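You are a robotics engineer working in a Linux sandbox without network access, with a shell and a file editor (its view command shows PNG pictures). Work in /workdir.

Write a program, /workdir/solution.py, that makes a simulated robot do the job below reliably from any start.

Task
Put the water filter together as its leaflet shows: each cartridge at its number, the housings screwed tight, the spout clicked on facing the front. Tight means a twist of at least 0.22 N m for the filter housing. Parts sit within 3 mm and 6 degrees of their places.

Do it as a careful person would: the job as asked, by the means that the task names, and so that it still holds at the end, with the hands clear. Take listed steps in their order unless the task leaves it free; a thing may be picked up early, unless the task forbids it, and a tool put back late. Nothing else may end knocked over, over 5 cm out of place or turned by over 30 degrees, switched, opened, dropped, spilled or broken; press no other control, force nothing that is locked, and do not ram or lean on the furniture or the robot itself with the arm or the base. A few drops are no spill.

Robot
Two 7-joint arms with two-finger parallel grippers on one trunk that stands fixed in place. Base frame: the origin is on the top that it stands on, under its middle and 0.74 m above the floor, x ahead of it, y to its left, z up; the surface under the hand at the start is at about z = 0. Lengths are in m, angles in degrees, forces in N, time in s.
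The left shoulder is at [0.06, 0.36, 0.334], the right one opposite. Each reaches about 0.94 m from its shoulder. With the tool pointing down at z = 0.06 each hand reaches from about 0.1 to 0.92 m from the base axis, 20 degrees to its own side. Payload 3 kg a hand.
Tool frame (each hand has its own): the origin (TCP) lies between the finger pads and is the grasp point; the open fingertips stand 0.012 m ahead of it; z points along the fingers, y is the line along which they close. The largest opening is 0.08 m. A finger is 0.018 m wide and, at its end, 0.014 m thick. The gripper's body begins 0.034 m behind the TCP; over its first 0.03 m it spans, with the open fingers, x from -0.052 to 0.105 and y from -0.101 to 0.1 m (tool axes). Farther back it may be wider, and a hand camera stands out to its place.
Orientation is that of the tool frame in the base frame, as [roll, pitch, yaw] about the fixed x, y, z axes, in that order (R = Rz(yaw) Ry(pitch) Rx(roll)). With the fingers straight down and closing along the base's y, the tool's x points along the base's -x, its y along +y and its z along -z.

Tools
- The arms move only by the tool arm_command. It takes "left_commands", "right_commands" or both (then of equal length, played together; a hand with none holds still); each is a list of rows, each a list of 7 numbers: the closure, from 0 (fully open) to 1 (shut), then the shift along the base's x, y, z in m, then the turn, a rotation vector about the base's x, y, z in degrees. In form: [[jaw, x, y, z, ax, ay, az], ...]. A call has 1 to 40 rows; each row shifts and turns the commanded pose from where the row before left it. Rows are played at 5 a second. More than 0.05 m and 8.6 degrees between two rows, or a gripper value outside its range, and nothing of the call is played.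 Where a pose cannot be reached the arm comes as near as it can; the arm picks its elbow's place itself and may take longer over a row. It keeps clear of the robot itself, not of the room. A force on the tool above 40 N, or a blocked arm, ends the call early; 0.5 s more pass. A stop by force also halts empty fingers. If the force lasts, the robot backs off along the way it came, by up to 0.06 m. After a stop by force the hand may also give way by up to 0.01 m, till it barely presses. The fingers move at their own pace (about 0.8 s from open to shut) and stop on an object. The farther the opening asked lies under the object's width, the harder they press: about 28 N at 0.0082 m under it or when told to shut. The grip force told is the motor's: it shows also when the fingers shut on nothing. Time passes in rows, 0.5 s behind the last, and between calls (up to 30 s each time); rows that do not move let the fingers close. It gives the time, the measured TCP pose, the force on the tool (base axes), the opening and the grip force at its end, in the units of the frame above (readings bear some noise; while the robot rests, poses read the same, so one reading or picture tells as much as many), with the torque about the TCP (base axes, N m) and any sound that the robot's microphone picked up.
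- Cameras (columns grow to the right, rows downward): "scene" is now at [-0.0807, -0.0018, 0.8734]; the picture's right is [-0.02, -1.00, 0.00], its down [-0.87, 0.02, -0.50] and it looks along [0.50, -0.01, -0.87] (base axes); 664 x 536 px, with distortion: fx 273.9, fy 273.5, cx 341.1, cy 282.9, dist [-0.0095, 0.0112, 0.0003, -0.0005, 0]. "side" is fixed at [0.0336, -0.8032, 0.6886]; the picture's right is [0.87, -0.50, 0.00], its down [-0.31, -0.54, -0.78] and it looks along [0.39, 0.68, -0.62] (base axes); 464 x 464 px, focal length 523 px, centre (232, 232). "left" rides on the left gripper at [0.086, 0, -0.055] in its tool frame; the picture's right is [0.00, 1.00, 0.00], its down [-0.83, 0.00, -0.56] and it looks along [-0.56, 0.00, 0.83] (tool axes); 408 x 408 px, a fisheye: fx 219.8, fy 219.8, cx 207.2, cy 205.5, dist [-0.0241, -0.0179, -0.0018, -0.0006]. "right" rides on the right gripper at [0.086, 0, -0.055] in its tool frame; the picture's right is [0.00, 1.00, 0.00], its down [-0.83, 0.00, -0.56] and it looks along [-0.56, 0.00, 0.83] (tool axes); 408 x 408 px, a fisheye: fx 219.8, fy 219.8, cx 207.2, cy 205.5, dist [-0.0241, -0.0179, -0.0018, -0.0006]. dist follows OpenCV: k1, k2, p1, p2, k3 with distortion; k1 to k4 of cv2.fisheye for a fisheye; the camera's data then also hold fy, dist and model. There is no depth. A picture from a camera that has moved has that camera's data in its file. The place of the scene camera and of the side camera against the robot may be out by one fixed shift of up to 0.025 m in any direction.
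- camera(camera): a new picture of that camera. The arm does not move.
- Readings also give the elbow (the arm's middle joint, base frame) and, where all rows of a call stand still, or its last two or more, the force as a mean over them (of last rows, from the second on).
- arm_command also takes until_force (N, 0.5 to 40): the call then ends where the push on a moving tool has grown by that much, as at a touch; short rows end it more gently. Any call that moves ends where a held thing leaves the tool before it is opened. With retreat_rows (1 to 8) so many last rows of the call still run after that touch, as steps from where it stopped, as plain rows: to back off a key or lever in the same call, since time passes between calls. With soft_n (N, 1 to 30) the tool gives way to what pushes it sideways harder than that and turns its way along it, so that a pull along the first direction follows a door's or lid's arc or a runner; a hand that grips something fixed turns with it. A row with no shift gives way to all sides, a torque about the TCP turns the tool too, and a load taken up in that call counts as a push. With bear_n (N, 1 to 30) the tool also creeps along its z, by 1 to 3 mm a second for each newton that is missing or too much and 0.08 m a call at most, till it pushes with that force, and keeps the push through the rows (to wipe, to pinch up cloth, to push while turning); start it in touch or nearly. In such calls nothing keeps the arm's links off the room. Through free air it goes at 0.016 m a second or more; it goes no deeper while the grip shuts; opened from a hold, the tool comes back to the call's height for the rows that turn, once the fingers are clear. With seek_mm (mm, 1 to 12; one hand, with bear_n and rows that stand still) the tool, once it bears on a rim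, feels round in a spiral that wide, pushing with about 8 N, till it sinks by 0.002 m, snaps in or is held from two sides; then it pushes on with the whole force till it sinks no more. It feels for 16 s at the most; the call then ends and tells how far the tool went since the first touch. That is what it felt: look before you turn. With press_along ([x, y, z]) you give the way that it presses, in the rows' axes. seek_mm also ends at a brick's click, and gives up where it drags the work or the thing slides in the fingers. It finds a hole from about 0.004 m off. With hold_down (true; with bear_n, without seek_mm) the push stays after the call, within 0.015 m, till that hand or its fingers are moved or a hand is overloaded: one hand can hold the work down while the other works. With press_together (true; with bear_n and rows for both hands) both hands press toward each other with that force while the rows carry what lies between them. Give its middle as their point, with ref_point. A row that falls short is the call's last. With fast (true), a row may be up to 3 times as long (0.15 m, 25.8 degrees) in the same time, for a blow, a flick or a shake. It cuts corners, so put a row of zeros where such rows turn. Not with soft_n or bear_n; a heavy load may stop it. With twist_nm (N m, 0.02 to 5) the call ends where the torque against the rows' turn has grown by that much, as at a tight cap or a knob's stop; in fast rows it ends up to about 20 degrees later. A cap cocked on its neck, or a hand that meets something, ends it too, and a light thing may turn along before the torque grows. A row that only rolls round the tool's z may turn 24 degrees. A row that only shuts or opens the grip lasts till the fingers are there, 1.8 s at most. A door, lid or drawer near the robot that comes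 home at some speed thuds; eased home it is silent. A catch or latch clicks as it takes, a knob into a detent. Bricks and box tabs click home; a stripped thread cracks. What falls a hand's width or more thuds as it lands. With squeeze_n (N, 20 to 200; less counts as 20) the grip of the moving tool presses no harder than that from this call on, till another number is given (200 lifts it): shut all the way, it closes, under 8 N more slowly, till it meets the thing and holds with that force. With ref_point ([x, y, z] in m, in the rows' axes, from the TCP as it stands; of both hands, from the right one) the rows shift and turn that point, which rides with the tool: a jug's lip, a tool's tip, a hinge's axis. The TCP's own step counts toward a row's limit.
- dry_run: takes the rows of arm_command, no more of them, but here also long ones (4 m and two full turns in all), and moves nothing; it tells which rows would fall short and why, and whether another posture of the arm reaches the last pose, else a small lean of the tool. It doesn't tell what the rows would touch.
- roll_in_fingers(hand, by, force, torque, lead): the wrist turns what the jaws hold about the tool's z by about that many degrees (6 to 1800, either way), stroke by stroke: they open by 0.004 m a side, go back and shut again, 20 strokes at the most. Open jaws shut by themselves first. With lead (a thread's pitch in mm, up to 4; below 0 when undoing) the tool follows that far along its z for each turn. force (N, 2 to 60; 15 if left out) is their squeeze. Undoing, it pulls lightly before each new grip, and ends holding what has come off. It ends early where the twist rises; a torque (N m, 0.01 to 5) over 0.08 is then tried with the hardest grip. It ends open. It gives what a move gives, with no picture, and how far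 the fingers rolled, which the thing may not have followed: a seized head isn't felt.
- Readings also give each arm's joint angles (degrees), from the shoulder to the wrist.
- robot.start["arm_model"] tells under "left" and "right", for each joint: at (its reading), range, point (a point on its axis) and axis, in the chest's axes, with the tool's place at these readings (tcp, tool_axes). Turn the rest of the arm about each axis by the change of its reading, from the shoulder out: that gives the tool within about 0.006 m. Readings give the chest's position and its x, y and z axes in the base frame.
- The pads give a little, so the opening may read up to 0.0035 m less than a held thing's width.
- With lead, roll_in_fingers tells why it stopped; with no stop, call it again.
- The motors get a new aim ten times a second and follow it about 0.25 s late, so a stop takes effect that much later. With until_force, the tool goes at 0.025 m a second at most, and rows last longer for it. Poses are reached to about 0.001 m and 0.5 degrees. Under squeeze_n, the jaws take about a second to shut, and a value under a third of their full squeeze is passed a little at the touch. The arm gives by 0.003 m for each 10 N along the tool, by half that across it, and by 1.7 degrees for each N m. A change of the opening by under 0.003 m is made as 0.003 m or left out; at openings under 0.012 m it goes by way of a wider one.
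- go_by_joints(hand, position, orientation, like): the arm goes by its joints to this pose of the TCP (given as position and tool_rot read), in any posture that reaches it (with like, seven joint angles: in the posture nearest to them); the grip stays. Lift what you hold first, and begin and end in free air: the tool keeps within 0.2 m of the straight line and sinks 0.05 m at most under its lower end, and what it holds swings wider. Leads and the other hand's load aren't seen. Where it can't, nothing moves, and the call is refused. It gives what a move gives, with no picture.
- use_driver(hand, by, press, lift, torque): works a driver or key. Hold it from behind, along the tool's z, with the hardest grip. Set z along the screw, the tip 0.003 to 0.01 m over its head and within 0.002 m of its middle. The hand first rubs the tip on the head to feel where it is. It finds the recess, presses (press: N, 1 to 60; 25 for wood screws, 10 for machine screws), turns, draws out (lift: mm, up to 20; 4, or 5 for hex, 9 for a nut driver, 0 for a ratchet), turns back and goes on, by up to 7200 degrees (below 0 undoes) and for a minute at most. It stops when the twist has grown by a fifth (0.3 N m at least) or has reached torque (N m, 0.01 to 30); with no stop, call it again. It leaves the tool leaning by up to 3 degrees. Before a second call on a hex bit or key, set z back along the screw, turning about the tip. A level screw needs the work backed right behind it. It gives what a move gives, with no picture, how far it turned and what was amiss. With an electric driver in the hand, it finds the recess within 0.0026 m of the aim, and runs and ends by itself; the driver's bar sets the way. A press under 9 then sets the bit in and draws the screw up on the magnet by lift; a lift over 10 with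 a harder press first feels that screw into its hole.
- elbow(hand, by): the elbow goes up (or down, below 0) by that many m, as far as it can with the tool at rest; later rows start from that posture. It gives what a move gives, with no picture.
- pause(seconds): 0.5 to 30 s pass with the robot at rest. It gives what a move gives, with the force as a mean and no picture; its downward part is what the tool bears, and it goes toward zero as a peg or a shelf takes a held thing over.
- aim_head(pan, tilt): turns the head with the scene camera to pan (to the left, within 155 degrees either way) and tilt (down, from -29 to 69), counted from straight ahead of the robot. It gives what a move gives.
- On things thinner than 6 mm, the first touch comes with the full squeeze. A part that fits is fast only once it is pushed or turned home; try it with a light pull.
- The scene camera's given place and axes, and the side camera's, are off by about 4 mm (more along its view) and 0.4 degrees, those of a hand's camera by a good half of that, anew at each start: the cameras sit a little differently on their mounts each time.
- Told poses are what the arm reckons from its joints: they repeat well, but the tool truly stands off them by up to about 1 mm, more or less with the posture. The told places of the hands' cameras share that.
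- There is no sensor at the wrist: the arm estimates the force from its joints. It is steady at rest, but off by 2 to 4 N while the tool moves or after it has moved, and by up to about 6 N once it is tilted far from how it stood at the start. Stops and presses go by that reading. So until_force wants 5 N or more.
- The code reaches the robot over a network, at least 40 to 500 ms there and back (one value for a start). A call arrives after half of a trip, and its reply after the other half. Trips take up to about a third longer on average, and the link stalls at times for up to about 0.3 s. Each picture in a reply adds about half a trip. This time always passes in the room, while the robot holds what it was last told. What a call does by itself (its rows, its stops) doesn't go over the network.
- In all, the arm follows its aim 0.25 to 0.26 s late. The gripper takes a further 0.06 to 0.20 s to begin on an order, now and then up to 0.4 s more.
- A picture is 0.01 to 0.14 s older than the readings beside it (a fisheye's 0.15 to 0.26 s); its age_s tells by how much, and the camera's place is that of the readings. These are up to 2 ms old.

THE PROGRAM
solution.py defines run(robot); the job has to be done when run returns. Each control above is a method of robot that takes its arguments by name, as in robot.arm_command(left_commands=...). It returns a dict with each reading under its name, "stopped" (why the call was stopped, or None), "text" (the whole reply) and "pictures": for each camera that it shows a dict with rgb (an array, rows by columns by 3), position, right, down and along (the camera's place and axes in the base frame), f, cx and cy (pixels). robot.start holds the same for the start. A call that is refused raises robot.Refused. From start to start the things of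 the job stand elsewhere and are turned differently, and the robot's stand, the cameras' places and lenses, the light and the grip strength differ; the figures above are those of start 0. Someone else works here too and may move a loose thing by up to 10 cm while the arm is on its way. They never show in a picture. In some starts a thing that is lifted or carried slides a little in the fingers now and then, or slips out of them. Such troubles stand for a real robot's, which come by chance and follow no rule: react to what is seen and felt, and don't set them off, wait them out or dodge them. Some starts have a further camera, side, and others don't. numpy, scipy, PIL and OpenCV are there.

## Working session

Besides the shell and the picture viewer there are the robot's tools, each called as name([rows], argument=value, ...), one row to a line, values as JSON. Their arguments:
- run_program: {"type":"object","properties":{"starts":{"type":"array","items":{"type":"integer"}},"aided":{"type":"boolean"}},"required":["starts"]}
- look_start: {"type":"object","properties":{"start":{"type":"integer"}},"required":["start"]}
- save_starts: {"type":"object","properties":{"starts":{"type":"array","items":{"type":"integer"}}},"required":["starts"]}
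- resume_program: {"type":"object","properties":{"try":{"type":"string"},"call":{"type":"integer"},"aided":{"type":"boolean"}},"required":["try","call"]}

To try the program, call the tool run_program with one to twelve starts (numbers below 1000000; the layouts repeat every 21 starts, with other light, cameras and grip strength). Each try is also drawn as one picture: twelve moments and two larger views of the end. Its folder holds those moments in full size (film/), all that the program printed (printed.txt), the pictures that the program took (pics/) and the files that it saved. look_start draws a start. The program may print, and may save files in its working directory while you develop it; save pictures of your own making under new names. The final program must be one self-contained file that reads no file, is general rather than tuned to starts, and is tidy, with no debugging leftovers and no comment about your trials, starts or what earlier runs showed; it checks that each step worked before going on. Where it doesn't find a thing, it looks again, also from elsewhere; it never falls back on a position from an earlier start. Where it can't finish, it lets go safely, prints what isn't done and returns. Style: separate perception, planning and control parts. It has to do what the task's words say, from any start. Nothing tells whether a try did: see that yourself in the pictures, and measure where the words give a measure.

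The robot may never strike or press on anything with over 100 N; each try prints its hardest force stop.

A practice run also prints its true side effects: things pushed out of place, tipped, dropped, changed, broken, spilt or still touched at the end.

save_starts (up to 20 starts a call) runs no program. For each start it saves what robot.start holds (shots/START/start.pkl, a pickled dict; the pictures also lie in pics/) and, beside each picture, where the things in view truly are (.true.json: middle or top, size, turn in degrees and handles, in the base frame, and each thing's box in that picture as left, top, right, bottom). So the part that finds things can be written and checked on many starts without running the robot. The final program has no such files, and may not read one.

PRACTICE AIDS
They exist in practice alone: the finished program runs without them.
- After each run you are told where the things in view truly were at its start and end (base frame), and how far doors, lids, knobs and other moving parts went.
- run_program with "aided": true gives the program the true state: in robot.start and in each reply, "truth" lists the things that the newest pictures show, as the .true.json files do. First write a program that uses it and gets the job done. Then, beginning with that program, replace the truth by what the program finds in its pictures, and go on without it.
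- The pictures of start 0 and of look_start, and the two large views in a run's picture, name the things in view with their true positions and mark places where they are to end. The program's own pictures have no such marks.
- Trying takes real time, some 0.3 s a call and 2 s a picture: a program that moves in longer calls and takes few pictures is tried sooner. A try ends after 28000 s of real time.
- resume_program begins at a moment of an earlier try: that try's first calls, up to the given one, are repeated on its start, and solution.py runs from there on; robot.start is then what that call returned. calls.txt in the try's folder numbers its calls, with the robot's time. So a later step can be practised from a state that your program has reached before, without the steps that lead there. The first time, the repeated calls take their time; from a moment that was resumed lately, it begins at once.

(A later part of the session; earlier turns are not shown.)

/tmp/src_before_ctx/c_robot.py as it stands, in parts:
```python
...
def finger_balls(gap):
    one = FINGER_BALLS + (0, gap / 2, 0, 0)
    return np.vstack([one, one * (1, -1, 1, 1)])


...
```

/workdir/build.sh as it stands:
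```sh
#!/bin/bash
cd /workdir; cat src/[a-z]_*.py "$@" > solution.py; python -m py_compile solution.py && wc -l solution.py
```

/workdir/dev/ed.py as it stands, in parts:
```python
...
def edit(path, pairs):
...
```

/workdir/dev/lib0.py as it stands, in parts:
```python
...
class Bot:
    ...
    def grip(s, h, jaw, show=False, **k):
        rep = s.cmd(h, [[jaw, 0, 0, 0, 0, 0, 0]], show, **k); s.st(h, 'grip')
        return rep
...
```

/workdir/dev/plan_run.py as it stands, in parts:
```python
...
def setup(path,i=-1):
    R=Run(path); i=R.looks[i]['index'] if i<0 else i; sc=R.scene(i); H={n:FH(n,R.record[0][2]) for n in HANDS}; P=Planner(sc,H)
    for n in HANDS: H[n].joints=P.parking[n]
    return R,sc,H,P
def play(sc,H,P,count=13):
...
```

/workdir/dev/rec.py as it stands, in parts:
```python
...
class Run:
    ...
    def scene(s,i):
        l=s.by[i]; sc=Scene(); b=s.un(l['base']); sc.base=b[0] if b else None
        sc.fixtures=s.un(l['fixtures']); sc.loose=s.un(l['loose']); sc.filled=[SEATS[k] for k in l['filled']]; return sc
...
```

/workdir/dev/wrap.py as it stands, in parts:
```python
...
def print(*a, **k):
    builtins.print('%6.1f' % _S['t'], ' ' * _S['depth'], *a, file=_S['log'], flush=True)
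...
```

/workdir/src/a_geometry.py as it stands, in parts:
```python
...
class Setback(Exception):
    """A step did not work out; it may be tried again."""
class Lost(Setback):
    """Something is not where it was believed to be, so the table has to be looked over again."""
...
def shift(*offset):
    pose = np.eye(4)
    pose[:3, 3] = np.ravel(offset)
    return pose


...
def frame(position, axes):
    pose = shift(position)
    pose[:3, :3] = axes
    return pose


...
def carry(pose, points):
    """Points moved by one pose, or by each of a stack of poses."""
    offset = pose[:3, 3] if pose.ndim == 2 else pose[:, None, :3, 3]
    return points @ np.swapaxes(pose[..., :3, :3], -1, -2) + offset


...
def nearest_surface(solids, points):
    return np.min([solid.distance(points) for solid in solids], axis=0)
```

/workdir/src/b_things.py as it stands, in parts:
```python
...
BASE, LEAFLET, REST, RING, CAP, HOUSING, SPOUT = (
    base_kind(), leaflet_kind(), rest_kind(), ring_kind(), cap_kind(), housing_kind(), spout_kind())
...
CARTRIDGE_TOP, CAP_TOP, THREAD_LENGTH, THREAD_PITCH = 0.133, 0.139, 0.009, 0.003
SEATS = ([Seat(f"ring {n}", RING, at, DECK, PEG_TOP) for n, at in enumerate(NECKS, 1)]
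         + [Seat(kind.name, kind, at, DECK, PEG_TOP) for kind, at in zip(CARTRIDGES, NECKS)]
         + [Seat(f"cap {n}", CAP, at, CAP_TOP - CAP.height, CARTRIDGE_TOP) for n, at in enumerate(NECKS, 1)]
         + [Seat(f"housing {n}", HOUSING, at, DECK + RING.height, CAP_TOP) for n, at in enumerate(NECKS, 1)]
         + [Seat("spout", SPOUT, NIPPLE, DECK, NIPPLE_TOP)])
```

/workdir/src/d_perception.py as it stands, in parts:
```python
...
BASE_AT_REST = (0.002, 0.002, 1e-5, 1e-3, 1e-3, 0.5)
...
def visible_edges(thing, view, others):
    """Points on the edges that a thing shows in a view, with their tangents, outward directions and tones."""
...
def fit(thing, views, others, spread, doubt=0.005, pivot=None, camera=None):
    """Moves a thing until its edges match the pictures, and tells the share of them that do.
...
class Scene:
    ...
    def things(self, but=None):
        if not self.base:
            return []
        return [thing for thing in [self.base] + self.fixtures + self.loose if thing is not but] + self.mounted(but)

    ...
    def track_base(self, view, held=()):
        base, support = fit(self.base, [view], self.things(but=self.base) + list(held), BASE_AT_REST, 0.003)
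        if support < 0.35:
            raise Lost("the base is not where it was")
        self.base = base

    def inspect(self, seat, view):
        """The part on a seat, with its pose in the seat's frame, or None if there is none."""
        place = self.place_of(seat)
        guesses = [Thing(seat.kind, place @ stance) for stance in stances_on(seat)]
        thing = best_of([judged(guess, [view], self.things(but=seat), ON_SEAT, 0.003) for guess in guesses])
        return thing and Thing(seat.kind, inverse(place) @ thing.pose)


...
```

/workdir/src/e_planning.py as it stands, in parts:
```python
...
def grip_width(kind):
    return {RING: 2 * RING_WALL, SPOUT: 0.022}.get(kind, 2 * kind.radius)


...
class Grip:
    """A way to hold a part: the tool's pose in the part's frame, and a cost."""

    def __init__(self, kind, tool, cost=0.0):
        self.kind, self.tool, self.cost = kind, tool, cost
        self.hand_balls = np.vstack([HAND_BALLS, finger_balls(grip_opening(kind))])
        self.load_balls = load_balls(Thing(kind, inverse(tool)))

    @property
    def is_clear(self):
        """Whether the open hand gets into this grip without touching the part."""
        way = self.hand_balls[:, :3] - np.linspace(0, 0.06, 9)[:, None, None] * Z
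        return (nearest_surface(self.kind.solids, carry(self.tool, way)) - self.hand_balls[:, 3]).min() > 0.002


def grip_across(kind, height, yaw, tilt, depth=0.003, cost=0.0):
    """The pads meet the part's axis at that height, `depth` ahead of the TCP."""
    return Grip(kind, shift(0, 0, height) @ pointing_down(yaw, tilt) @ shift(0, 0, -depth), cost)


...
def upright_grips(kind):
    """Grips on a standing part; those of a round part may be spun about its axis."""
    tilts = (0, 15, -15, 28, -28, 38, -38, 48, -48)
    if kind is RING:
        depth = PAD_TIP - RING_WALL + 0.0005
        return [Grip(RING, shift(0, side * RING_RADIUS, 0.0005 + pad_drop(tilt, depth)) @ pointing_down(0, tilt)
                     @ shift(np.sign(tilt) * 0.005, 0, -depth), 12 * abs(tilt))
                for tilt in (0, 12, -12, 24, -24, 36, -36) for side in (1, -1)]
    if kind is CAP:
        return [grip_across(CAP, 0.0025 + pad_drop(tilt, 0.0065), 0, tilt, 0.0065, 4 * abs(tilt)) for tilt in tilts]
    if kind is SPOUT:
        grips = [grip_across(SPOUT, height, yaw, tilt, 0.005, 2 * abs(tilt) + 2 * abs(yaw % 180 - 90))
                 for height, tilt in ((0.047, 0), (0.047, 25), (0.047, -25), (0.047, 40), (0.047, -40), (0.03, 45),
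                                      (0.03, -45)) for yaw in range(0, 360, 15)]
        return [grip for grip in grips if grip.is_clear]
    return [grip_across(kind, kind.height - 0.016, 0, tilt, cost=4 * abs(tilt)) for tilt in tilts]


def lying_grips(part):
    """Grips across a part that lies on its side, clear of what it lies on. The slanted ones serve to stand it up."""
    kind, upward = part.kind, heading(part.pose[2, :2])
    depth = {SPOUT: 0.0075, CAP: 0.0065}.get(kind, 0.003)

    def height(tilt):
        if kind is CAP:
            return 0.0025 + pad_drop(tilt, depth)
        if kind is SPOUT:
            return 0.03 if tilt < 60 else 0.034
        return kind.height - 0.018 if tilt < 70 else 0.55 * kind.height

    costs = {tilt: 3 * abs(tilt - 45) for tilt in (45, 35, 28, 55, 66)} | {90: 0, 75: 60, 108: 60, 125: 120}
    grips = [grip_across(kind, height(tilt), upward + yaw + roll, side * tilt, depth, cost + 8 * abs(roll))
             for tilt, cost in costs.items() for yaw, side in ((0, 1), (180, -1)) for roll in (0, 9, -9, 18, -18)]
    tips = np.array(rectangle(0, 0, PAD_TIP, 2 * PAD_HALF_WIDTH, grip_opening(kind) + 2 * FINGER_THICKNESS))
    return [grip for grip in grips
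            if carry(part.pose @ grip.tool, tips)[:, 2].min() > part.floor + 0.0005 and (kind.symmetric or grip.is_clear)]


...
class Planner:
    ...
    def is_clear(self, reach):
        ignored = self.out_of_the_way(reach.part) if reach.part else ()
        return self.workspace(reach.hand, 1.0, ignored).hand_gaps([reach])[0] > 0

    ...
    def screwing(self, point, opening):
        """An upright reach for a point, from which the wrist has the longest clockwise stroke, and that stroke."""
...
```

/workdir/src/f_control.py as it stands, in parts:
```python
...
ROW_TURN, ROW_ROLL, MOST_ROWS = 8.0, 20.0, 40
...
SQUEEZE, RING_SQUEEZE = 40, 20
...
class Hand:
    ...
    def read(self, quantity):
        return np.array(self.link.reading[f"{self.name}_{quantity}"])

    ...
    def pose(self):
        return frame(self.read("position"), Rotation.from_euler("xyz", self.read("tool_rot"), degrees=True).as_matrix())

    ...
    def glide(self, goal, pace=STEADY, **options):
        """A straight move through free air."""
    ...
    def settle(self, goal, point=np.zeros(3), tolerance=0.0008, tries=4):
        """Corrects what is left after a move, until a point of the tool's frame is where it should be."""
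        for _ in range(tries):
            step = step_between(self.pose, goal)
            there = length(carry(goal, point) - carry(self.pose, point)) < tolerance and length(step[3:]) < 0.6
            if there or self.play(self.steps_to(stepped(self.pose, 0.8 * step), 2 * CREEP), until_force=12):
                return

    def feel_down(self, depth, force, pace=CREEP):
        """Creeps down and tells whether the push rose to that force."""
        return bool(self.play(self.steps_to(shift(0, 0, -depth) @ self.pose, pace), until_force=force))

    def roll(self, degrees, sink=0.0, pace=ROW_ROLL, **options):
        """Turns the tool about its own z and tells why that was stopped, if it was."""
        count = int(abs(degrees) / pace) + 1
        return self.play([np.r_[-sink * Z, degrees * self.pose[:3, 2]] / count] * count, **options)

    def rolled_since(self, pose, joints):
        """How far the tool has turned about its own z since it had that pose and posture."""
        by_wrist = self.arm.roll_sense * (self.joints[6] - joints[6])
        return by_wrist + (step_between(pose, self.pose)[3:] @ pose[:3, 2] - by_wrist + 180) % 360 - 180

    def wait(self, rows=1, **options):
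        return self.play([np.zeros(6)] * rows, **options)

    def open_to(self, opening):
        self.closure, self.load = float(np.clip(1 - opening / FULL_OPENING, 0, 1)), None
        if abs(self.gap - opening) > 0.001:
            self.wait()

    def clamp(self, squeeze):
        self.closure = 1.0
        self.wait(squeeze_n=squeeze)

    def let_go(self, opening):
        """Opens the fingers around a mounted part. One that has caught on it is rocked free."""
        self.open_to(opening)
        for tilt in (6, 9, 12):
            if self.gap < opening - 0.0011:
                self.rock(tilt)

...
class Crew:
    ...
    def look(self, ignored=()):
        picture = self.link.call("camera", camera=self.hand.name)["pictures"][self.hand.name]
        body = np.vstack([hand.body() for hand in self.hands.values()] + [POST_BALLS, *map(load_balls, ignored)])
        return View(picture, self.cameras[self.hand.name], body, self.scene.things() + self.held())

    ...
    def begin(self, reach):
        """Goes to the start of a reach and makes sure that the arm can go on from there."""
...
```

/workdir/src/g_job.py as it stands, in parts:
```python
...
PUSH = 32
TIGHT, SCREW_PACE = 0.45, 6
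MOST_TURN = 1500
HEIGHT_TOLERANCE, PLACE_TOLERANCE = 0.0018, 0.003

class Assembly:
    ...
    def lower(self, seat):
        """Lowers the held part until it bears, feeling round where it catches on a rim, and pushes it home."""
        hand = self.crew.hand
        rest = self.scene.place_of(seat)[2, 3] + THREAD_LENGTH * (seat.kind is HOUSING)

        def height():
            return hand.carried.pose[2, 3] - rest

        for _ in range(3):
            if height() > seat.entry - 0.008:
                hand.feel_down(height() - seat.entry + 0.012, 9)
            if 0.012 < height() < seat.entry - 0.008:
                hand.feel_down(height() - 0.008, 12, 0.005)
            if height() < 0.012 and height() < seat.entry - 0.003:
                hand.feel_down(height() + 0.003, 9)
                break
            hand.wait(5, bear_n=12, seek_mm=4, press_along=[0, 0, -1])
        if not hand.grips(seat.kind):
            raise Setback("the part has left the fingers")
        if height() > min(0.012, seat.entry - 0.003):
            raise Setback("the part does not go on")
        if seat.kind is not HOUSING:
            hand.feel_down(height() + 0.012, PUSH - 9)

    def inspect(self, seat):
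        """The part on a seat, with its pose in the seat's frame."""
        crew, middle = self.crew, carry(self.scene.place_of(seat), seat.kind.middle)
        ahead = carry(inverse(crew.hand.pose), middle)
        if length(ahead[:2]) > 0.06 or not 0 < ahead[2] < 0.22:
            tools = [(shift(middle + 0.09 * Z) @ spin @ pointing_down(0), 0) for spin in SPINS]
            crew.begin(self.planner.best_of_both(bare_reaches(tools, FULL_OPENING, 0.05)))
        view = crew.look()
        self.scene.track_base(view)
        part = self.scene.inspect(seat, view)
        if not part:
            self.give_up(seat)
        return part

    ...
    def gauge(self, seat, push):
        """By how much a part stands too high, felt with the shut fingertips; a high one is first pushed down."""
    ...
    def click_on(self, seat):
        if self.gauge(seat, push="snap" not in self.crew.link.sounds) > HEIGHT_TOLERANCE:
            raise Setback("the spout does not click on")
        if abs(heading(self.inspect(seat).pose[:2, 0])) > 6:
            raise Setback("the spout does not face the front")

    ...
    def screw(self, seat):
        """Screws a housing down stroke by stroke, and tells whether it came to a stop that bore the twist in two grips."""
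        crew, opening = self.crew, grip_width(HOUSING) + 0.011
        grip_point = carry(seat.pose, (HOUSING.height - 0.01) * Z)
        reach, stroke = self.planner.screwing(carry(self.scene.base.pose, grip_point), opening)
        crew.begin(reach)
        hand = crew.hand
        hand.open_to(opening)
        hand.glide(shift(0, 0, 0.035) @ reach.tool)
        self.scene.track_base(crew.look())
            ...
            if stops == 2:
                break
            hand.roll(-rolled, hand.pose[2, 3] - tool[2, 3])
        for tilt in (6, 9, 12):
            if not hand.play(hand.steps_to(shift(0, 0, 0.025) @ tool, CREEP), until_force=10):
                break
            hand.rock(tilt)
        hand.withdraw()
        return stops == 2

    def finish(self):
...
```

View /workdir/v/a.png

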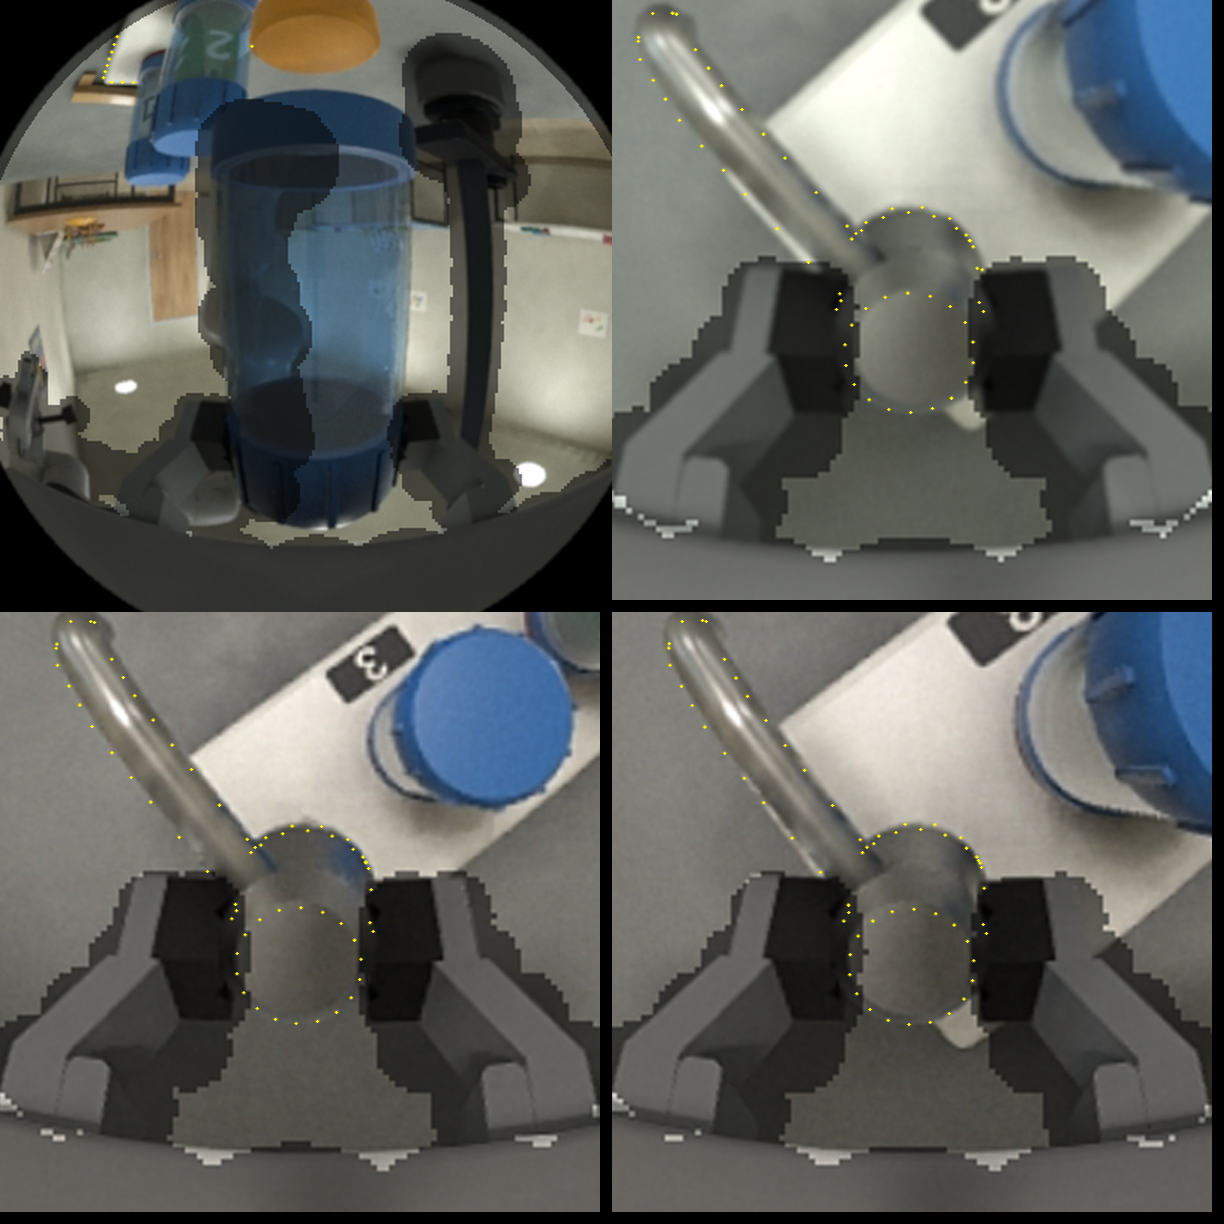

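```bash
cd /workdir && export OPENBLAS_NUM_THREADS=1 && cat > /tmp/ed1.py <<'E'
exec(open('/workdir/dev/ed.py').read())
edit('src/e_planning.py', [
(("    @property\n    def is_clear(self):", "def grip_across"), '''    @property
    def spares_tube(self):
        """Whether the hand gets into this grip on the spout, and shuts, without touching the tube."""
        way = self.hand_balls[:, :3] - np.linspace(0, 0.06, 9)[:, None, None] * Z
        shut = finger_balls(grip_width(SPOUT))
        return ((nearest_surface(SPOUT.solids, carry(self.tool, way)) - self.hand_balls[:, 3]).min() > 0.002
                and (nearest_surface(SPOUT.solids[2:], carry(self.tool, shut[:, :3])) - shut[:, 3]).min() > 0.0025)


'''),
(("        grips = [grip_across(SPOUT, height, yaw", "    return [grip_across(kind, kind.height - 0.016"), '''        slants = (0.047, 0), (0.047, 25), (0.047, -25), (0.04, 25), (0.04, 40), (0.047, -40), (0.03, 45), (0.03, -45)
        out_of_sight = {yaw: 500 * (abs(yaw) > 90) for yaw in range(-180, 180, 15)}
        grips = [grip_across(SPOUT, height, yaw, tilt, 0.005, 2 * abs(tilt) + 2 * abs(yaw % 180 - 90) + cost)
                 for height, tilt in slants for yaw, cost in out_of_sight.items()]
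        return [grip for grip in grips if grip.spares_tube]
'''),
("(kind.symmetric or grip.is_clear)", "(kind is not SPOUT or grip.spares_tube)"),
])
edit('src/d_perception.py', [
('''        base, support = fit(self.base, [view], self.things(but=self.base) + list(held), BASE_AT_REST, 0.003)
        if support < 0.35:
            raise Lost("the base is not where it was")
        self.base = base
''', '''        """Brings the base's pose up to date, if enough of it is in sight."""
        others = self.things(but=self.base) + list(held)
        if len(visible_edges(self.base, view, others)[0]) >= 25:
            base, support = fit(self.base, [view], others, BASE_AT_REST, 0.003)
            if support < 0.35:
                raise Lost("the base is not where it was")
            self.base = base
'''),
])
edit('src/f_control.py', [
('''    def rolled_since(self''', '''    def wind_up(self, twist, degrees):
        """Rolls on by small steps until the twist against it reaches that reading, and tells the highest one."""
        highest = -np.inf
        for _ in range(degrees // 2):
            stop = self.play([np.r_[0, 0, 0, 2 * self.pose[:3, 2]]] + [np.zeros(6)] * 2)
            highest = max(highest, self.twist)
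            if stop or highest > twist:
                break
        return highest

    def rolled_since(self'''),
('''    @property
    def carried(self):''', '''    @property
    def twist(self):
        """The torque that acts on the tool against a clockwise roll."""
        return -self.read("moment") @ self.pose[:3, 2]

    @property
    def carried(self):'''),
])
edit('src/g_job.py', [
("TIGHT, SCREW_PACE = 0.45, 6\nMOST_TURN = 1500\n", "TIGHT, TWIST_AIMED_AT, SCREW_PACE = 0.35, 0.55, 6\nFREE_TURN, MOST_TURN = 360 * THREAD_LENGTH / THREAD_PITCH - 10, 1500\n"),
(('''        for _ in range(3):
            if height() > seat.entry - 0.008:''', "    def inspect(self, seat):"), '''        entered = min(0.012, 0.55 * seat.entry)
        for _ in range(3):
            if height() > max(entered, seat.entry - 0.008):
                hand.feel_down(height() - seat.entry + 0.012, 9)
            if 0.012 < height() < seat.entry - 0.008:
                hand.feel_down(height() - 0.008, 12, 0.005)
            if height() < entered:
                hand.feel_down(height() + 0.005, 9)
                break
            hand.wait(5, bear_n=12, seek_mm=4, press_along=[0, 0, -1])
        if not hand.grips(seat.kind):
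            raise Setback("the part has left the fingers")
        if height() > entered:
            raise Setback("the part does not go on")
        if seat.kind is not HOUSING and not self.clicked:
            hand.feel_down(height() + 0.012, PUSH - 9)

    @property
    def clicked(self):
        return "snap" in self.crew.link.sounds

'''),
('''        if self.gauge(seat, push="snap" not in self.crew.link.sounds) > HEIGHT_TOLERANCE:
''', '''        if not self.clicked and self.gauge(seat, push=True) > HEIGHT_TOLERANCE:
'''),
(('''        """Screws a housing down stroke''', "        for tilt in (6, 9, 12):\n            if not hand.play"), '''        """Screws a housing down stroke by stroke, the last bit by feel, and tells whether it bore the twist."""
        crew, opening = self.crew, grip_width(HOUSING) + 0.011
        grip_point = carry(seat.pose, (HOUSING.height - 0.01) * Z)
        reach, stroke = self.planner.screwing(carry(self.scene.base.pose, grip_point), opening)
        crew.begin(reach)
        hand = crew.hand
        hand.open_to(opening)
        hand.glide(shift(0, 0, 0.035) @ reach.tool)
        self.scene.track_base(crew.look())
        tool = frame(carry(self.scene.base.pose, grip_point), reach.tool[:3, :3])
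        hand.glide(tool, 0.005, until_force=9)
        stroke, turned, tight = min(stroke, SCREW_PACE * (MOST_ROWS - 1)), 0, False
        while turned < MOST_TURN:
            hand.settle(tool)
            start = hand.pose, hand.joints
            last = turned < FREE_TURN <= turned + stroke
            tight = self.turn_housing(FREE_TURN - turned if last else stroke, last, opening)
            if tight:
                break
            rolled = hand.rolled_since(*start)
            turned += max(rolled, 30)
            hand.roll(-rolled, hand.pose[2, 3] - tool[2, 3])
'''),
('''        return stops == 2
''', '''        return tight

    def turn_housing(self, degrees, last, opening):
        """One stroke. After the last one, or one that meets resistance, tells whether the housing is tight."""
        hand, slack = self.crew.hand, self.crew.hand.twist
        hand.clamp(SQUEEZE)
        if not hand.grips(HOUSING):
            hand.open_to(opening)
            raise Setback("the fingers missed the housing")
        stopped = hand.roll(degrees, THREAD_PITCH * degrees / 360, SCREW_PACE, twist_nm=0.45)
        twist = hand.wind_up(slack + TWIST_AIMED_AT, 40) if stopped or last else -np.inf
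        hand.let_go(opening)
        return twist - max(slack, hand.twist) > TIGHT
'''),
])
E
python /tmp/ed1.py && timeout 500 python dev/q6.py 026_start2 026_start6 026_start1 2>&1 | cut -c1-220; cat > dev/q8.py <<'E'
import sys; a=sys.argv[1:]; sys.argv=sys.argv[:1]
exec(open('/workdir/dev/plan_run.py').read())
for run in a:
    R,sc,H,P=setup('runs/'+run); sc.filled=SEATS[:-1]; sc.loose=[t for t in sc.loose if t.kind is SPOUT]; print(run)
    play(sc,H,P)
E
python dev/q8.py 037_start0 037_start5 037_start7 037_start8 037_start10 026_start3 026_start4
```

```text
026_start2 [ 0.437 -0.069  0.015] -0.0007133151102729478 26
[ 0.009  0.009  0.007  0.007  0.006  0.006 -0.005 -0.005]
   spout 6.6s spout LYING <r [437. -35.  20.] tilt 10 yaw 88 c268>1 -> <r [ 323. -282.   20.] tilt 10 yaw -60 c226>1 RELAID
        spout LYING <r [ 323. -285.   19.] tilt -28 yaw 120 c289>1 -> <r [ 323. -286.   37.] tilt 66 yaw -60 c195>1 STAGED
        spout <r [ 323. -281.   44.] tilt 40 yaw -15 c315>1 -> <r [ 272. -135.   82.] tilt 40 yaw -45 c96>1
026_start6 [ 0.494 -0.07   0.015] -0.0007135254157522933 26
[ 0.004  0.004  0.004  0.004 -0.002 -0.002 -0.008 -0.008]
   spout 11.4s spout LYING <l [487. -36.  20.] tilt -10 yaw -81 c310>1 -> <l [ 483. -219.   20.] tilt -10 yaw 180 c342>3 RELAID
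        spout LYING <r [ 486. -220.   19.] tilt -28 yaw 180 c313>1 -> <r [ 478. -227.   37.] tilt 66 yaw -105 c264>2 STAGED
        spout <r [ 481. -223.   34.] tilt 45 yaw -75 c321>1 -> <r [ 321. -135.   72.] tilt 45 yaw -60 c96>1
026_start1 [0.459 0.076 0.015] -0.000713499213114201 26
[0.029 0.029 0.018 0.017 0.017 0.015 0.015 0.006]
   spout 6.9s spout LYING <l [433.  54.  20.] tilt 10 yaw -142 c164>1 -> <l [503. -98.  20.] tilt 10 yaw 15 c119>1 RELAID
        spout LYING <r [506. -98.  19.] tilt -28 yaw -165 c537>1 -> <r [ 502. -107.   37.] tilt 66 yaw -75 c265>2 STAGED
        spout <r [ 502. -103.   34.] tilt 45 yaw -60 c340>1 -> <r [320. -36.  72.] tilt 45 yaw -75 c127>1
037_start0
   spout 0.0s FAIL no spout is within reach
037_start5
   spout 0.0s FAIL no spout is within reach
037_start7
   spout 0.0s FAIL no spout is within reach
037_start8
   spout 0.0s FAIL no spout is within reach
037_start10
   spout 0.0s FAIL no spout is within reach
026_start3
   spout 0.0s FAIL no spout is within reach
026_start4
   spout 1.3s spout <r [464. -29.  52.] tilt 25 yaw -112 c597>1 -> <r [ 321. -184.   90.] tilt 25 yaw -30 c162>1
```

```bash
cd /workdir && export OPENBLAS_NUM_THREADS=1 && sed -i "s|R,sc,H,P=setup('runs/'+run);|R,sc,H,P=setup('runs/'+run,Run('runs/'+run).tagged('pick_up')[0]);|" dev/q8.py && python dev/q8.py 037_start0 037_start5 037_start7 037_start8 037_start10 026_start3 022_start9 022_start11 022_start12 022_start13 022_start15 2>&1 | cut -c1-170; ./build.sh dev/wrap.py
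```

```text
037_start0
   spout 1.2s spout <r [525. -70.  52.] tilt 25 yaw -67 c526>1 -> <r [ 371. -234.   90.] tilt 25 yaw -30 c155>1
037_start5
   spout 1.3s spout <r [ 498. -133.   34.] tilt 45 yaw -113 c419>1 -> <r [ 321. -186.   72.] tilt 45 yaw -60 c80>1
037_start7
   spout 1.5s spout <l [430.  64.  52.] tilt 25 yaw -107 c481>1 -> <l [271. -84.  90.] tilt 25 yaw -30 c176>1
037_start8
   spout 5.9s spout <r [ 405. -121.   52.] tilt -0 yaw -130 c239>1 -> <r [ 440. -260.   52.] tilt 0 yaw 120 c71>1 STAGED
        spout <r [ 439. -257.   44.] tilt 40 yaw 105 c382>1 -> <r [ 272. -185.   82.] tilt 40 yaw -45 c128>1
037_start10
   spout 1.5s spout <l [463.  22.  45.] tilt 25 yaw -87 c462>1 -> <l [321. -84.  83.] tilt 25 yaw -30 c166>1
026_start3
   spout 1.5s spout <r [ 398. -102.   44.] tilt 40 yaw -114 c797>2 -> <r [ 273. -134.   82.] tilt 40 yaw -15 c327>2
Traceback (most recent call last):
  File "/workdir/dev/q8.py", line 4, in <module>
    R,sc,H,P=setup('runs/'+run,Run('runs/'+run).tagged('pick_up')[0]); sc.filled=SEATS[:-1]; sc.loose=[t for t in sc.loose if t.kind is SPOUT]; print(run)
                               ~~~~~~~~~~~~~~~~~~~~~~~~~~~~~~~~~~^^^
IndexError: list index out of range
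2175 solution.py
```

run_program(starts=[1,3,4,6,9,11,12,13], aided=true)

```text
start 1: the program ran to its end; ended at 1264 s after 785 calls; force stops 4, the hardest at 48 N; side effects: none; picture: runs/041_start1/film.png
truly, at the start (base frame, m): sealing ring middle [0.305, 0.334, 0.021], turned -90.0 degrees; sediment cartridge middle [0.482, 0.476, 0.048], turned 4.0 degrees; end cap middle [0.392, -0.191, 0.007], turned -169.0 degrees; sealing ring middle [0.377, 0.334, 0.021], turned -90.0 degrees; carbon cartridge middle [0.221, 0.409, 0.048], turned -56.0 degrees; end cap middle [0.205, -0.322, 0.007], turned -39.0 degrees; sealing ring middle [0.449, 0.333, 0.021], turned -90.0 degrees; block cartridge middle [0.328, 0.419, 0.048], turned -41.0 degrees; end cap middle [0.532, -0.186, 0.007], turned 53.0 degrees; filter housing middle [0.191, -0.11, 0.026], turned -18.0 degrees; filter housing middle [0.315, -0.122, 0.052], turned -59.0 degrees; filter housing middle [0.562, -0.051, 0.052], turned -45.0 degrees; filter spout middle [0.452, 0.036, 0.01], turned -83.0 degrees; filter leaflet middle [0.638, 0.23, 0.133], turned -87.0 degrees; water filter base middle [0.32, 0.107, 0.03], turned -90.0 degrees; seal rest middle [0.377, 0.334, 0.009], turned -90.0 degrees
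truly, at the end (base frame, m): sealing ring middle [0.308, 0.334, 0.021], turned -90.0 degrees; sediment cartridge middle [0.482, 0.476, 0.048], turned 4.0 degrees; end cap middle [0.392, -0.191, 0.007], turned -169.0 degrees; sealing ring middle [0.32, 0.212, 0.046], turned 26.0 degrees; carbon cartridge middle [0.221, 0.409, 0.048], turned -56.0 degrees; end cap middle [0.205, -0.322, 0.007], turned -39.0 degrees; sealing ring middle [0.32, 0.212, 0.041], turned 93.0 degrees; block cartridge middle [0.328, 0.419, 0.048], turned -41.0 degrees; end cap middle [0.532, -0.186, 0.007], turned 53.0 degrees; filter housing middle [0.191, -0.11, 0.026], turned -18.0 degrees; filter housing middle [0.315, -0.122, 0.052], turned -59.0 degrees; filter housing middle [0.562, -0.051, 0.052], turned -45.0 degrees; filter spout middle [0.452, 0.036, 0.01], turned -83.0 degrees; seal rest middle [0.38, 0.334, 0.009], turned -90.0 degrees; filter leaflet middle [0.638, 0.23, 0.133], turned -87.0 degrees

start 3: the program ran to its end; ended at 1249 s after 643 calls; force stops 2, the hardest at 45 N; side effects: none; picture: runs/041_start3/film.png
truly, at the start (base frame, m): sealing ring middle [0.269, 0.235, 0.021], turned -93.0 degrees; sediment cartridge middle [0.413, 0.331, 0.048], turned 11.0 degrees; end cap middle [0.044, -0.223, 0.007], turned 152.0 degrees; sealing ring middle [0.341, 0.231, 0.021], turned -93.0 degrees; carbon cartridge middle [0.302, 0.325, 0.048], turned -59.0 degrees; end cap middle [0.123, -0.11, 0.007], turned -20.0 degrees; sealing ring middle [0.413, 0.227, 0.021], turned -93.0 degrees; block cartridge middle [0.288, 0.446, 0.048], turned -33.0 degrees; end cap middle [0.4, -0.336, 0.007], turned -166.0 degrees; filter housing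 middle [0.227, -0.272, 0.026], turned 55.0 degrees; filter housing middle [0.346, -0.267, 0.052], turned -94.0 degrees; filter housing middle [0.448, -0.231, 0.026], turned -147.0 degrees; filter spout middle [0.403, -0.076, 0.031], turned 172.0 degrees; filter leaflet middle [0.578, 0.09, 0.133], turned -86.0 degrees; seal rest middle [0.341, 0.231, 0.009], turned -93.0 degrees
truly, at the end (base frame, m): sealing ring middle [0.269, -0.068, 0.04], turned -49.0 degrees; sediment cartridge middle [0.269, 0.112, 0.086], turned -33.0 degrees; end cap middle [0.269, -0.068, 0.133], turned 119.0 degrees; sealing ring middle [0.268, 0.112, 0.04], turned -106.0 degrees; carbon cartridge middle [0.269, 0.022, 0.086], turned -110.0 degrees; end cap middle [0.268, 0.022, 0.132], turned -50.0 degrees; sealing ring middle [0.268, 0.023, 0.041], turned -135.0 degrees; block cartridge middle [0.268, -0.068, 0.086], turned -66.0 degrees; end cap middle [0.269, 0.112, 0.132], turned -135.0 degrees; filter housing middle [0.269, 0.022, 0.095], turned 10.0 degrees; filter housing middle [0.269, 0.112, 0.095], turned -26.0 degrees; filter housing middle [0.268, -0.068, 0.095], turned -100.0 degrees; filter spout middle [0.244, -0.132, 0.069], turned -90.0 degrees; seal rest middle [0.341, 0.231, 0.009], turned -93.0 degrees; filter leaflet middle [0.578, 0.09, 0.133], turned -86.0 degrees

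start 4: the program ran to its end; ended at 1171 s after 625 calls; force stops 0; side effects: none; picture: runs/041_start4/film.png
truly, at the start (base frame, m): sealing ring middle [0.306, 0.205, 0.021], turned -98.0 degrees; sediment cartridge middle [0.327, 0.286, 0.048], turned -117.0 degrees; end cap middle [0.228, -0.319, 0.007], turned 23.0 degrees; sealing ring middle [0.377, 0.195, 0.021], turned -98.0 degrees; carbon cartridge middle [0.181, 0.282, 0.048], turned -48.0 degrees; end cap middle [0.539, -0.387, 0.007], turned -62.0 degrees; sealing ring middle [0.449, 0.185, 0.021], turned -98.0 degrees; block cartridge middle [0.365, 0.357, 0.048], turned -131.0 degrees; end cap middle [0.446, -0.358, 0.007], turned 153.0 degrees; filter housing middle [0.201, -0.185, 0.052], turned -113.0 degrees; filter housing middle [0.308, -0.313, 0.052], turned -47.0 degrees; filter housing middle [0.439, -0.209, 0.026], turned 94.0 degrees; filter spout middle [0.462, -0.002, 0.031], turned -172.0 degrees; filter leaflet middle [0.618, 0.085, 0.133], turned -90.0 degrees; seal rest middle [0.377, 0.195, 0.009], turned -98.0 degrees; water filter base middle [0.32, -0.043, 0.03], turned -90.0 degrees
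truly, at the end (base frame, m): sealing ring middle [0.319, -0.118, 0.041], turned -63.0 degrees; sediment cartridge middle [0.315, 0.062, 0.086], turned -160.0 degrees; end cap middle [0.32, -0.117, 0.132], turned 34.0 degrees; sealing ring middle [0.317, -0.027, 0.04], turned 179.0 degrees; carbon cartridge middle [0.317, -0.028, 0.086], turned -119.0 degrees; end cap middle [0.315, 0.062, 0.132], turned 15.0 degrees; sealing ring middle [0.315, 0.063, 0.041], turned -131.0 degrees; block cartridge middle [0.32, -0.118, 0.086], turned 125.0 degrees; end cap middle [0.318, -0.028, 0.133], turned -175.0 degrees; filter housing middle [0.317, -0.028, 0.095], turned -156.0 degrees; filter housing middle [0.315, 0.062, 0.095], turned -88.0 degrees; filter housing middle [0.407, -0.121, 0.026], turned -170.0 degrees; filter spout middle [0.462, -0.002, 0.031], turned -172.0 degrees; seal rest middle [0.377, 0.193, 0.009], turned -98.0 degrees

start 6: the program ran to its end; ended at 1140 s after 676 calls; force stops 0; side effects: none; picture: runs/041_start6/film.png
truly, at the start (base frame, m): sealing ring middle [0.348, 0.234, 0.021], turned -85.0 degrees; sediment cartridge middle [0.427, 0.334, 0.048], turned -76.0 degrees; end cap middle [0.498, -0.352, 0.007], turned 72.0 degrees; sealing ring middle [0.42, 0.24, 0.021], turned -85.0 degrees; carbon cartridge middle [0.234, 0.316, 0.048], turned -31.0 degrees; end cap middle [0.635, -0.157, 0.007], turned -26.0 degrees; sealing ring middle [0.492, 0.246, 0.021], turned -85.0 degrees; block cartridge middle [0.349, 0.391, 0.048], turned 83.0 degrees; end cap middle [0.415, -0.38, 0.007], turned -49.0 degrees; filter housing middle [0.232, -0.232, 0.052], turned -115.0 degrees; filter housing middle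 [0.365, -0.285, 0.052], turned -80.0 degrees; filter housing middle [0.461, -0.212, 0.026], turned 92.0 degrees; filter spout middle [0.467, -0.044, 0.01], turned 158.0 degrees; water filter base middle [0.32, 0.007, 0.03], turned -90.0 degrees; filter leaflet middle [0.649, 0.1, 0.133], turned -93.0 degrees; seal rest middle [0.42, 0.24, 0.009], turned -85.0 degrees
truly, at the end (base frame, m): sealing ring middle [0.319, -0.065, 0.04], turned -115.0 degrees; sediment cartridge middle [0.32, 0.115, 0.086], turned -101.0 degrees; end cap middle [0.32, 0.114, 0.132], turned 132.0 degrees; sealing ring middle [0.318, 0.115, 0.04], turned -41.0 degrees; carbon cartridge middle [0.319, 0.024, 0.086], turned -31.0 degrees; sealing ring middle [0.318, 0.025, 0.04], turned -100.0 degrees; block cartridge middle [0.319, -0.066, 0.086], turned -18.0 degrees; end cap middle [0.319, 0.023, 0.132], turned -3.0 degrees; filter housing middle [0.319, 0.025, 0.095], turned -134.0 degrees; filter housing middle [0.319, 0.115, 0.095], turned -103.0 degrees; filter housing middle [0.318, -0.065, 0.095], turned -38.0 degrees; filter spout middle [0.294, -0.129, 0.069], turned -91.0 degrees; seal rest middle [0.42, 0.24, 0.009], turned -85.0 degrees

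start 9: the program ran to its end; ended at 1008 s after 584 calls; force stops 0; side effects: none; picture: runs/041_start9/film.png
truly, at the start (base frame, m): sealing ring middle [0.368, 0.232, 0.021], turned -89.0 degrees; sediment cartridge middle [0.471, 0.339, 0.048], turned -115.0 degrees; end cap middle [0.285, -0.307, 0.007], turned -174.0 degrees; sealing ring middle [0.44, 0.234, 0.021], turned -89.0 degrees; carbon cartridge middle [0.299, 0.299, 0.048], turned -84.0 degrees; end cap middle [0.175, -0.29, 0.007], turned 140.0 degrees; sealing ring middle [0.512, 0.236, 0.021], turned -89.0 degrees; block cartridge middle [0.307, 0.396, 0.048], turned 128.0 degrees; end cap middle [0.448, -0.44, 0.007], turned -54.0 degrees; filter housing middle [0.226, -0.214, 0.052], turned -98.0 degrees; filter housing middle [0.438, -0.265, 0.052], turned -99.0 degrees; filter housing middle [0.557, -0.246, 0.026], turned 124.0 degrees; filter spout middle [0.518, 0.024, 0.031], turned -170.0 degrees; water filter base middle [0.37, 0.007, 0.03], turned -90.0 degrees; filter leaflet middle [0.69, 0.113, 0.133], turned -89.0 degrees; seal rest middle [0.44, 0.234, 0.009], turned -89.0 degrees
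truly, at the end (base frame, m): sealing ring middle [0.37, -0.068, 0.041], turned -68.0 degrees; sediment cartridge middle [0.37, 0.112, 0.086], turned -144.0 degrees; end cap middle [0.369, 0.023, 0.132], turned -159.0 degrees; sealing ring middle [0.37, 0.022, 0.041], turned -121.0 degrees; carbon cartridge middle [0.369, 0.022, 0.086], turned -88.0 degrees; end cap middle [0.37, -0.068, 0.132], turned 115.0 degrees; sealing ring middle [0.37, 0.112, 0.041], turned -116.0 degrees; block cartridge middle [0.369, -0.068, 0.086], turned 134.0 degrees; filter housing middle [0.369, 0.022, 0.095], turned 151.0 degrees; filter housing middle [0.369, 0.112, 0.095], turned -45.0 degrees; filter housing middle [0.37, -0.068, 0.095], turned -35.0 degrees; filter spout middle [0.345, -0.131, 0.069], turned -91.0 degrees; seal rest middle [0.439, 0.234, 0.009], turned -88.0 degrees

start 11: the program ran to its end; ended at 1006 s after 615 calls; force stops 0; side effects: none; picture: runs/041_start11/film.png
truly, at the start (base frame, m): sealing ring middle [0.35, 0.232, 0.021], turned -82.0 degrees; sediment cartridge middle [0.465, 0.364, 0.048], turned -96.0 degrees; end cap middle [0.35, -0.35, 0.007], turned -36.0 degrees; sealing ring middle [0.422, 0.242, 0.021], turned -82.0 degrees; carbon cartridge middle [0.35, 0.391, 0.048], turned 123.0 degrees; end cap middle [0.259, -0.07, 0.007], turned 150.0 degrees; sealing ring middle [0.493, 0.252, 0.021], turned -82.0 degrees; block cartridge middle [0.384, 0.492, 0.048], turned 58.0 degrees; end cap middle [0.115, -0.242, 0.007], turned -143.0 degrees; filter housing middle [0.354, -0.225, 0.052], turned -120.0 degrees; filter housing middle [0.492, -0.257, 0.052], turned -72.0 degrees; filter housing middle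 [0.562, -0.164, 0.026], turned -177.0 degrees; filter spout middle [0.479, -0.016, 0.031], turned -158.0 degrees; seal rest middle [0.422, 0.242, 0.009], turned -82.0 degrees; water filter base middle [0.37, 0.007, 0.03], turned -90.0 degrees; filter leaflet middle [0.687, 0.154, 0.133], turned -90.0 degrees
truly, at the end (base frame, m): sealing ring middle [0.37, -0.067, 0.041], turned -90.0 degrees; sediment cartridge middle [0.367, 0.113, 0.086], turned -139.0 degrees; end cap middle [0.368, 0.024, 0.132], turned 38.0 degrees; sealing ring middle [0.368, 0.022, 0.04], turned -157.0 degrees; carbon cartridge middle [0.368, 0.023, 0.086], turned 62.0 degrees; end cap middle [0.367, 0.113, 0.132], turned 121.0 degrees; sealing ring middle [0.366, 0.113, 0.04], turned -135.0 degrees; block cartridge middle [0.368, -0.067, 0.086], turned -16.0 degrees; filter housing middle [0.368, 0.023, 0.095], turned -80.0 degrees; filter housing middle [0.367, 0.113, 0.095], turned -18.0 degrees; filter housing middle [0.369, -0.067, 0.095], turned -39.0 degrees; filter spout middle [0.345, -0.131, 0.069], turned -90.0 degrees; seal rest middle [0.421, 0.242, 0.009], turned -82.0 degrees; filter leaflet middle [0.687, 0.154, 0.133], turned -90.0 degrees

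start 12: the program ran to its end; ended at 1046 s after 603 calls; force stops 0; side effects: none; picture: runs/041_start12/film.png
truly, at the start (base frame, m): sealing ring middle [0.324, 0.239, 0.021], turned -90.0 degrees; sediment cartridge middle [0.343, 0.408, 0.048], turned -102.0 degrees; end cap middle [0.266, -0.332, 0.007], turned 17.0 degrees; sealing ring middle [0.396, 0.239, 0.021], turned -90.0 degrees; carbon cartridge middle [0.244, 0.23, 0.048], turned -136.0 degrees; end cap middle [0.17, -0.169, 0.007], turned -57.0 degrees; sealing ring middle [0.468, 0.239, 0.021], turned -90.0 degrees; block cartridge middle [0.27, 0.33, 0.048], turned -101.0 degrees; end cap middle [0.434, -0.373, 0.007], turned 133.0 degrees; filter housing middle [0.303, -0.214, 0.026], turned -20.0 degrees; filter housing middle [0.405, -0.241, 0.052], turned -89.0 degrees; filter housing middle [0.524, -0.211, 0.052], turned -74.0 degrees; filter spout middle [0.445, -0.072, 0.01], turned 1.0 degrees; seal rest middle [0.396, 0.239, 0.009], turned -90.0 degrees; filter leaflet middle [0.617, 0.098, 0.133], turned -90.0 degrees; water filter base middle [0.32, 0.007, 0.03], turned -90.0 degrees
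truly, at the end (base frame, m): sealing ring middle [0.32, -0.069, 0.04], turned -133.0 degrees; sediment cartridge middle [0.321, 0.112, 0.086], turned -149.0 degrees; end cap middle [0.32, 0.022, 0.132], turned 47.0 degrees; sealing ring middle [0.319, 0.112, 0.041], turned -113.0 degrees; carbon cartridge middle [0.321, 0.022, 0.086], turned -120.0 degrees; end cap middle [0.32, -0.068, 0.132], turned -58.0 degrees; sealing ring middle [0.321, 0.021, 0.04], turned -136.0 degrees; block cartridge middle [0.32, -0.068, 0.086], turned -87.0 degrees; end cap middle [0.321, 0.111, 0.132], turned -153.0 degrees; filter housing middle [0.32, -0.068, 0.095], turned -53.0 degrees; filter housing middle [0.32, 0.022, 0.095], turned -37.0 degrees; filter housing middle [0.32, 0.112, 0.095], turned -18.0 degrees; filter spout middle [0.296, -0.132, 0.069], turned -91.0 degrees; seal rest middle [0.394, 0.239, 0.009], turned -90.0 degrees; filter leaflet middle [0.617, 0.098, 0.133], turned -90.0 degrees

start 13: the program ran to its end; ended at 1105 s after 656 calls; force stops 1, the hardest at 75 N; side effects: none; picture: runs/041_start13/film.png
truly, at the start (base frame, m): sealing ring middle [0.28, 0.252, 0.021], turned -91.0 degrees; sediment cartridge middle [0.285, 0.328, 0.048], turned -110.0 degrees; end cap middle [0.152, -0.161, 0.007], turned -179.0 degrees; sealing ring middle [0.352, 0.252, 0.021], turned -91.0 degrees; carbon cartridge middle [0.195, 0.262, 0.048], turned -82.0 degrees; end cap middle [0.164, -0.258, 0.007], turned 172.0 degrees; sealing ring middle [0.424, 0.251, 0.021], turned -91.0 degrees; block cartridge middle [0.227, 0.494, 0.048], turned -57.0 degrees; end cap middle [0.317, -0.374, 0.007], turned 176.0 degrees; filter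 housing middle [0.244, -0.233, 0.052], turned -74.0 degrees; filter housing middle [0.33, -0.24, 0.052], turned -84.0 degrees; filter housing middle [0.478, -0.17, 0.052], turned -38.0 degrees; filter spout middle [0.394, -0.061, 0.031], turned -155.0 degrees; filter leaflet middle [0.596, 0.13, 0.133], turned -86.0 degrees; seal rest middle [0.352, 0.252, 0.009], turned -91.0 degrees; water filter base middle [0.27, 0.007, 0.03], turned -90.0 degrees
truly, at the end (base frame, m): sealing ring middle [0.269, -0.068, 0.04], turned -38.0 degrees; sediment cartridge middle [0.27, 0.112, 0.086], turned -140.0 degrees; end cap middle [0.27, 0.022, 0.132], turned 79.0 degrees; sealing ring middle [0.27, 0.023, 0.04], turned -141.0 degrees; carbon cartridge middle [0.269, 0.023, 0.086], turned -95.0 degrees; end cap middle [0.271, -0.068, 0.132], turned 146.0 degrees; sealing ring middle [0.269, 0.112, 0.04], turned 136.0 degrees; block cartridge middle [0.27, -0.068, 0.086], turned -84.0 degrees; end cap middle [0.27, 0.112, 0.132], turned -111.0 degrees; filter housing middle [0.27, 0.022, 0.095], turned -36.0 degrees; filter housing middle [0.27, -0.068, 0.095], turned -60.0 degrees; filter housing middle [0.27, 0.112, 0.095], turned 14.0 degrees; filter spout middle [0.246, -0.132, 0.069], turned -90.0 degrees; seal rest middle [0.352, 0.252, 0.009], turned -90.0 degrees; filter leaflet middle [0.596, 0.13, 0.133], turned -86.0 degrees
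```

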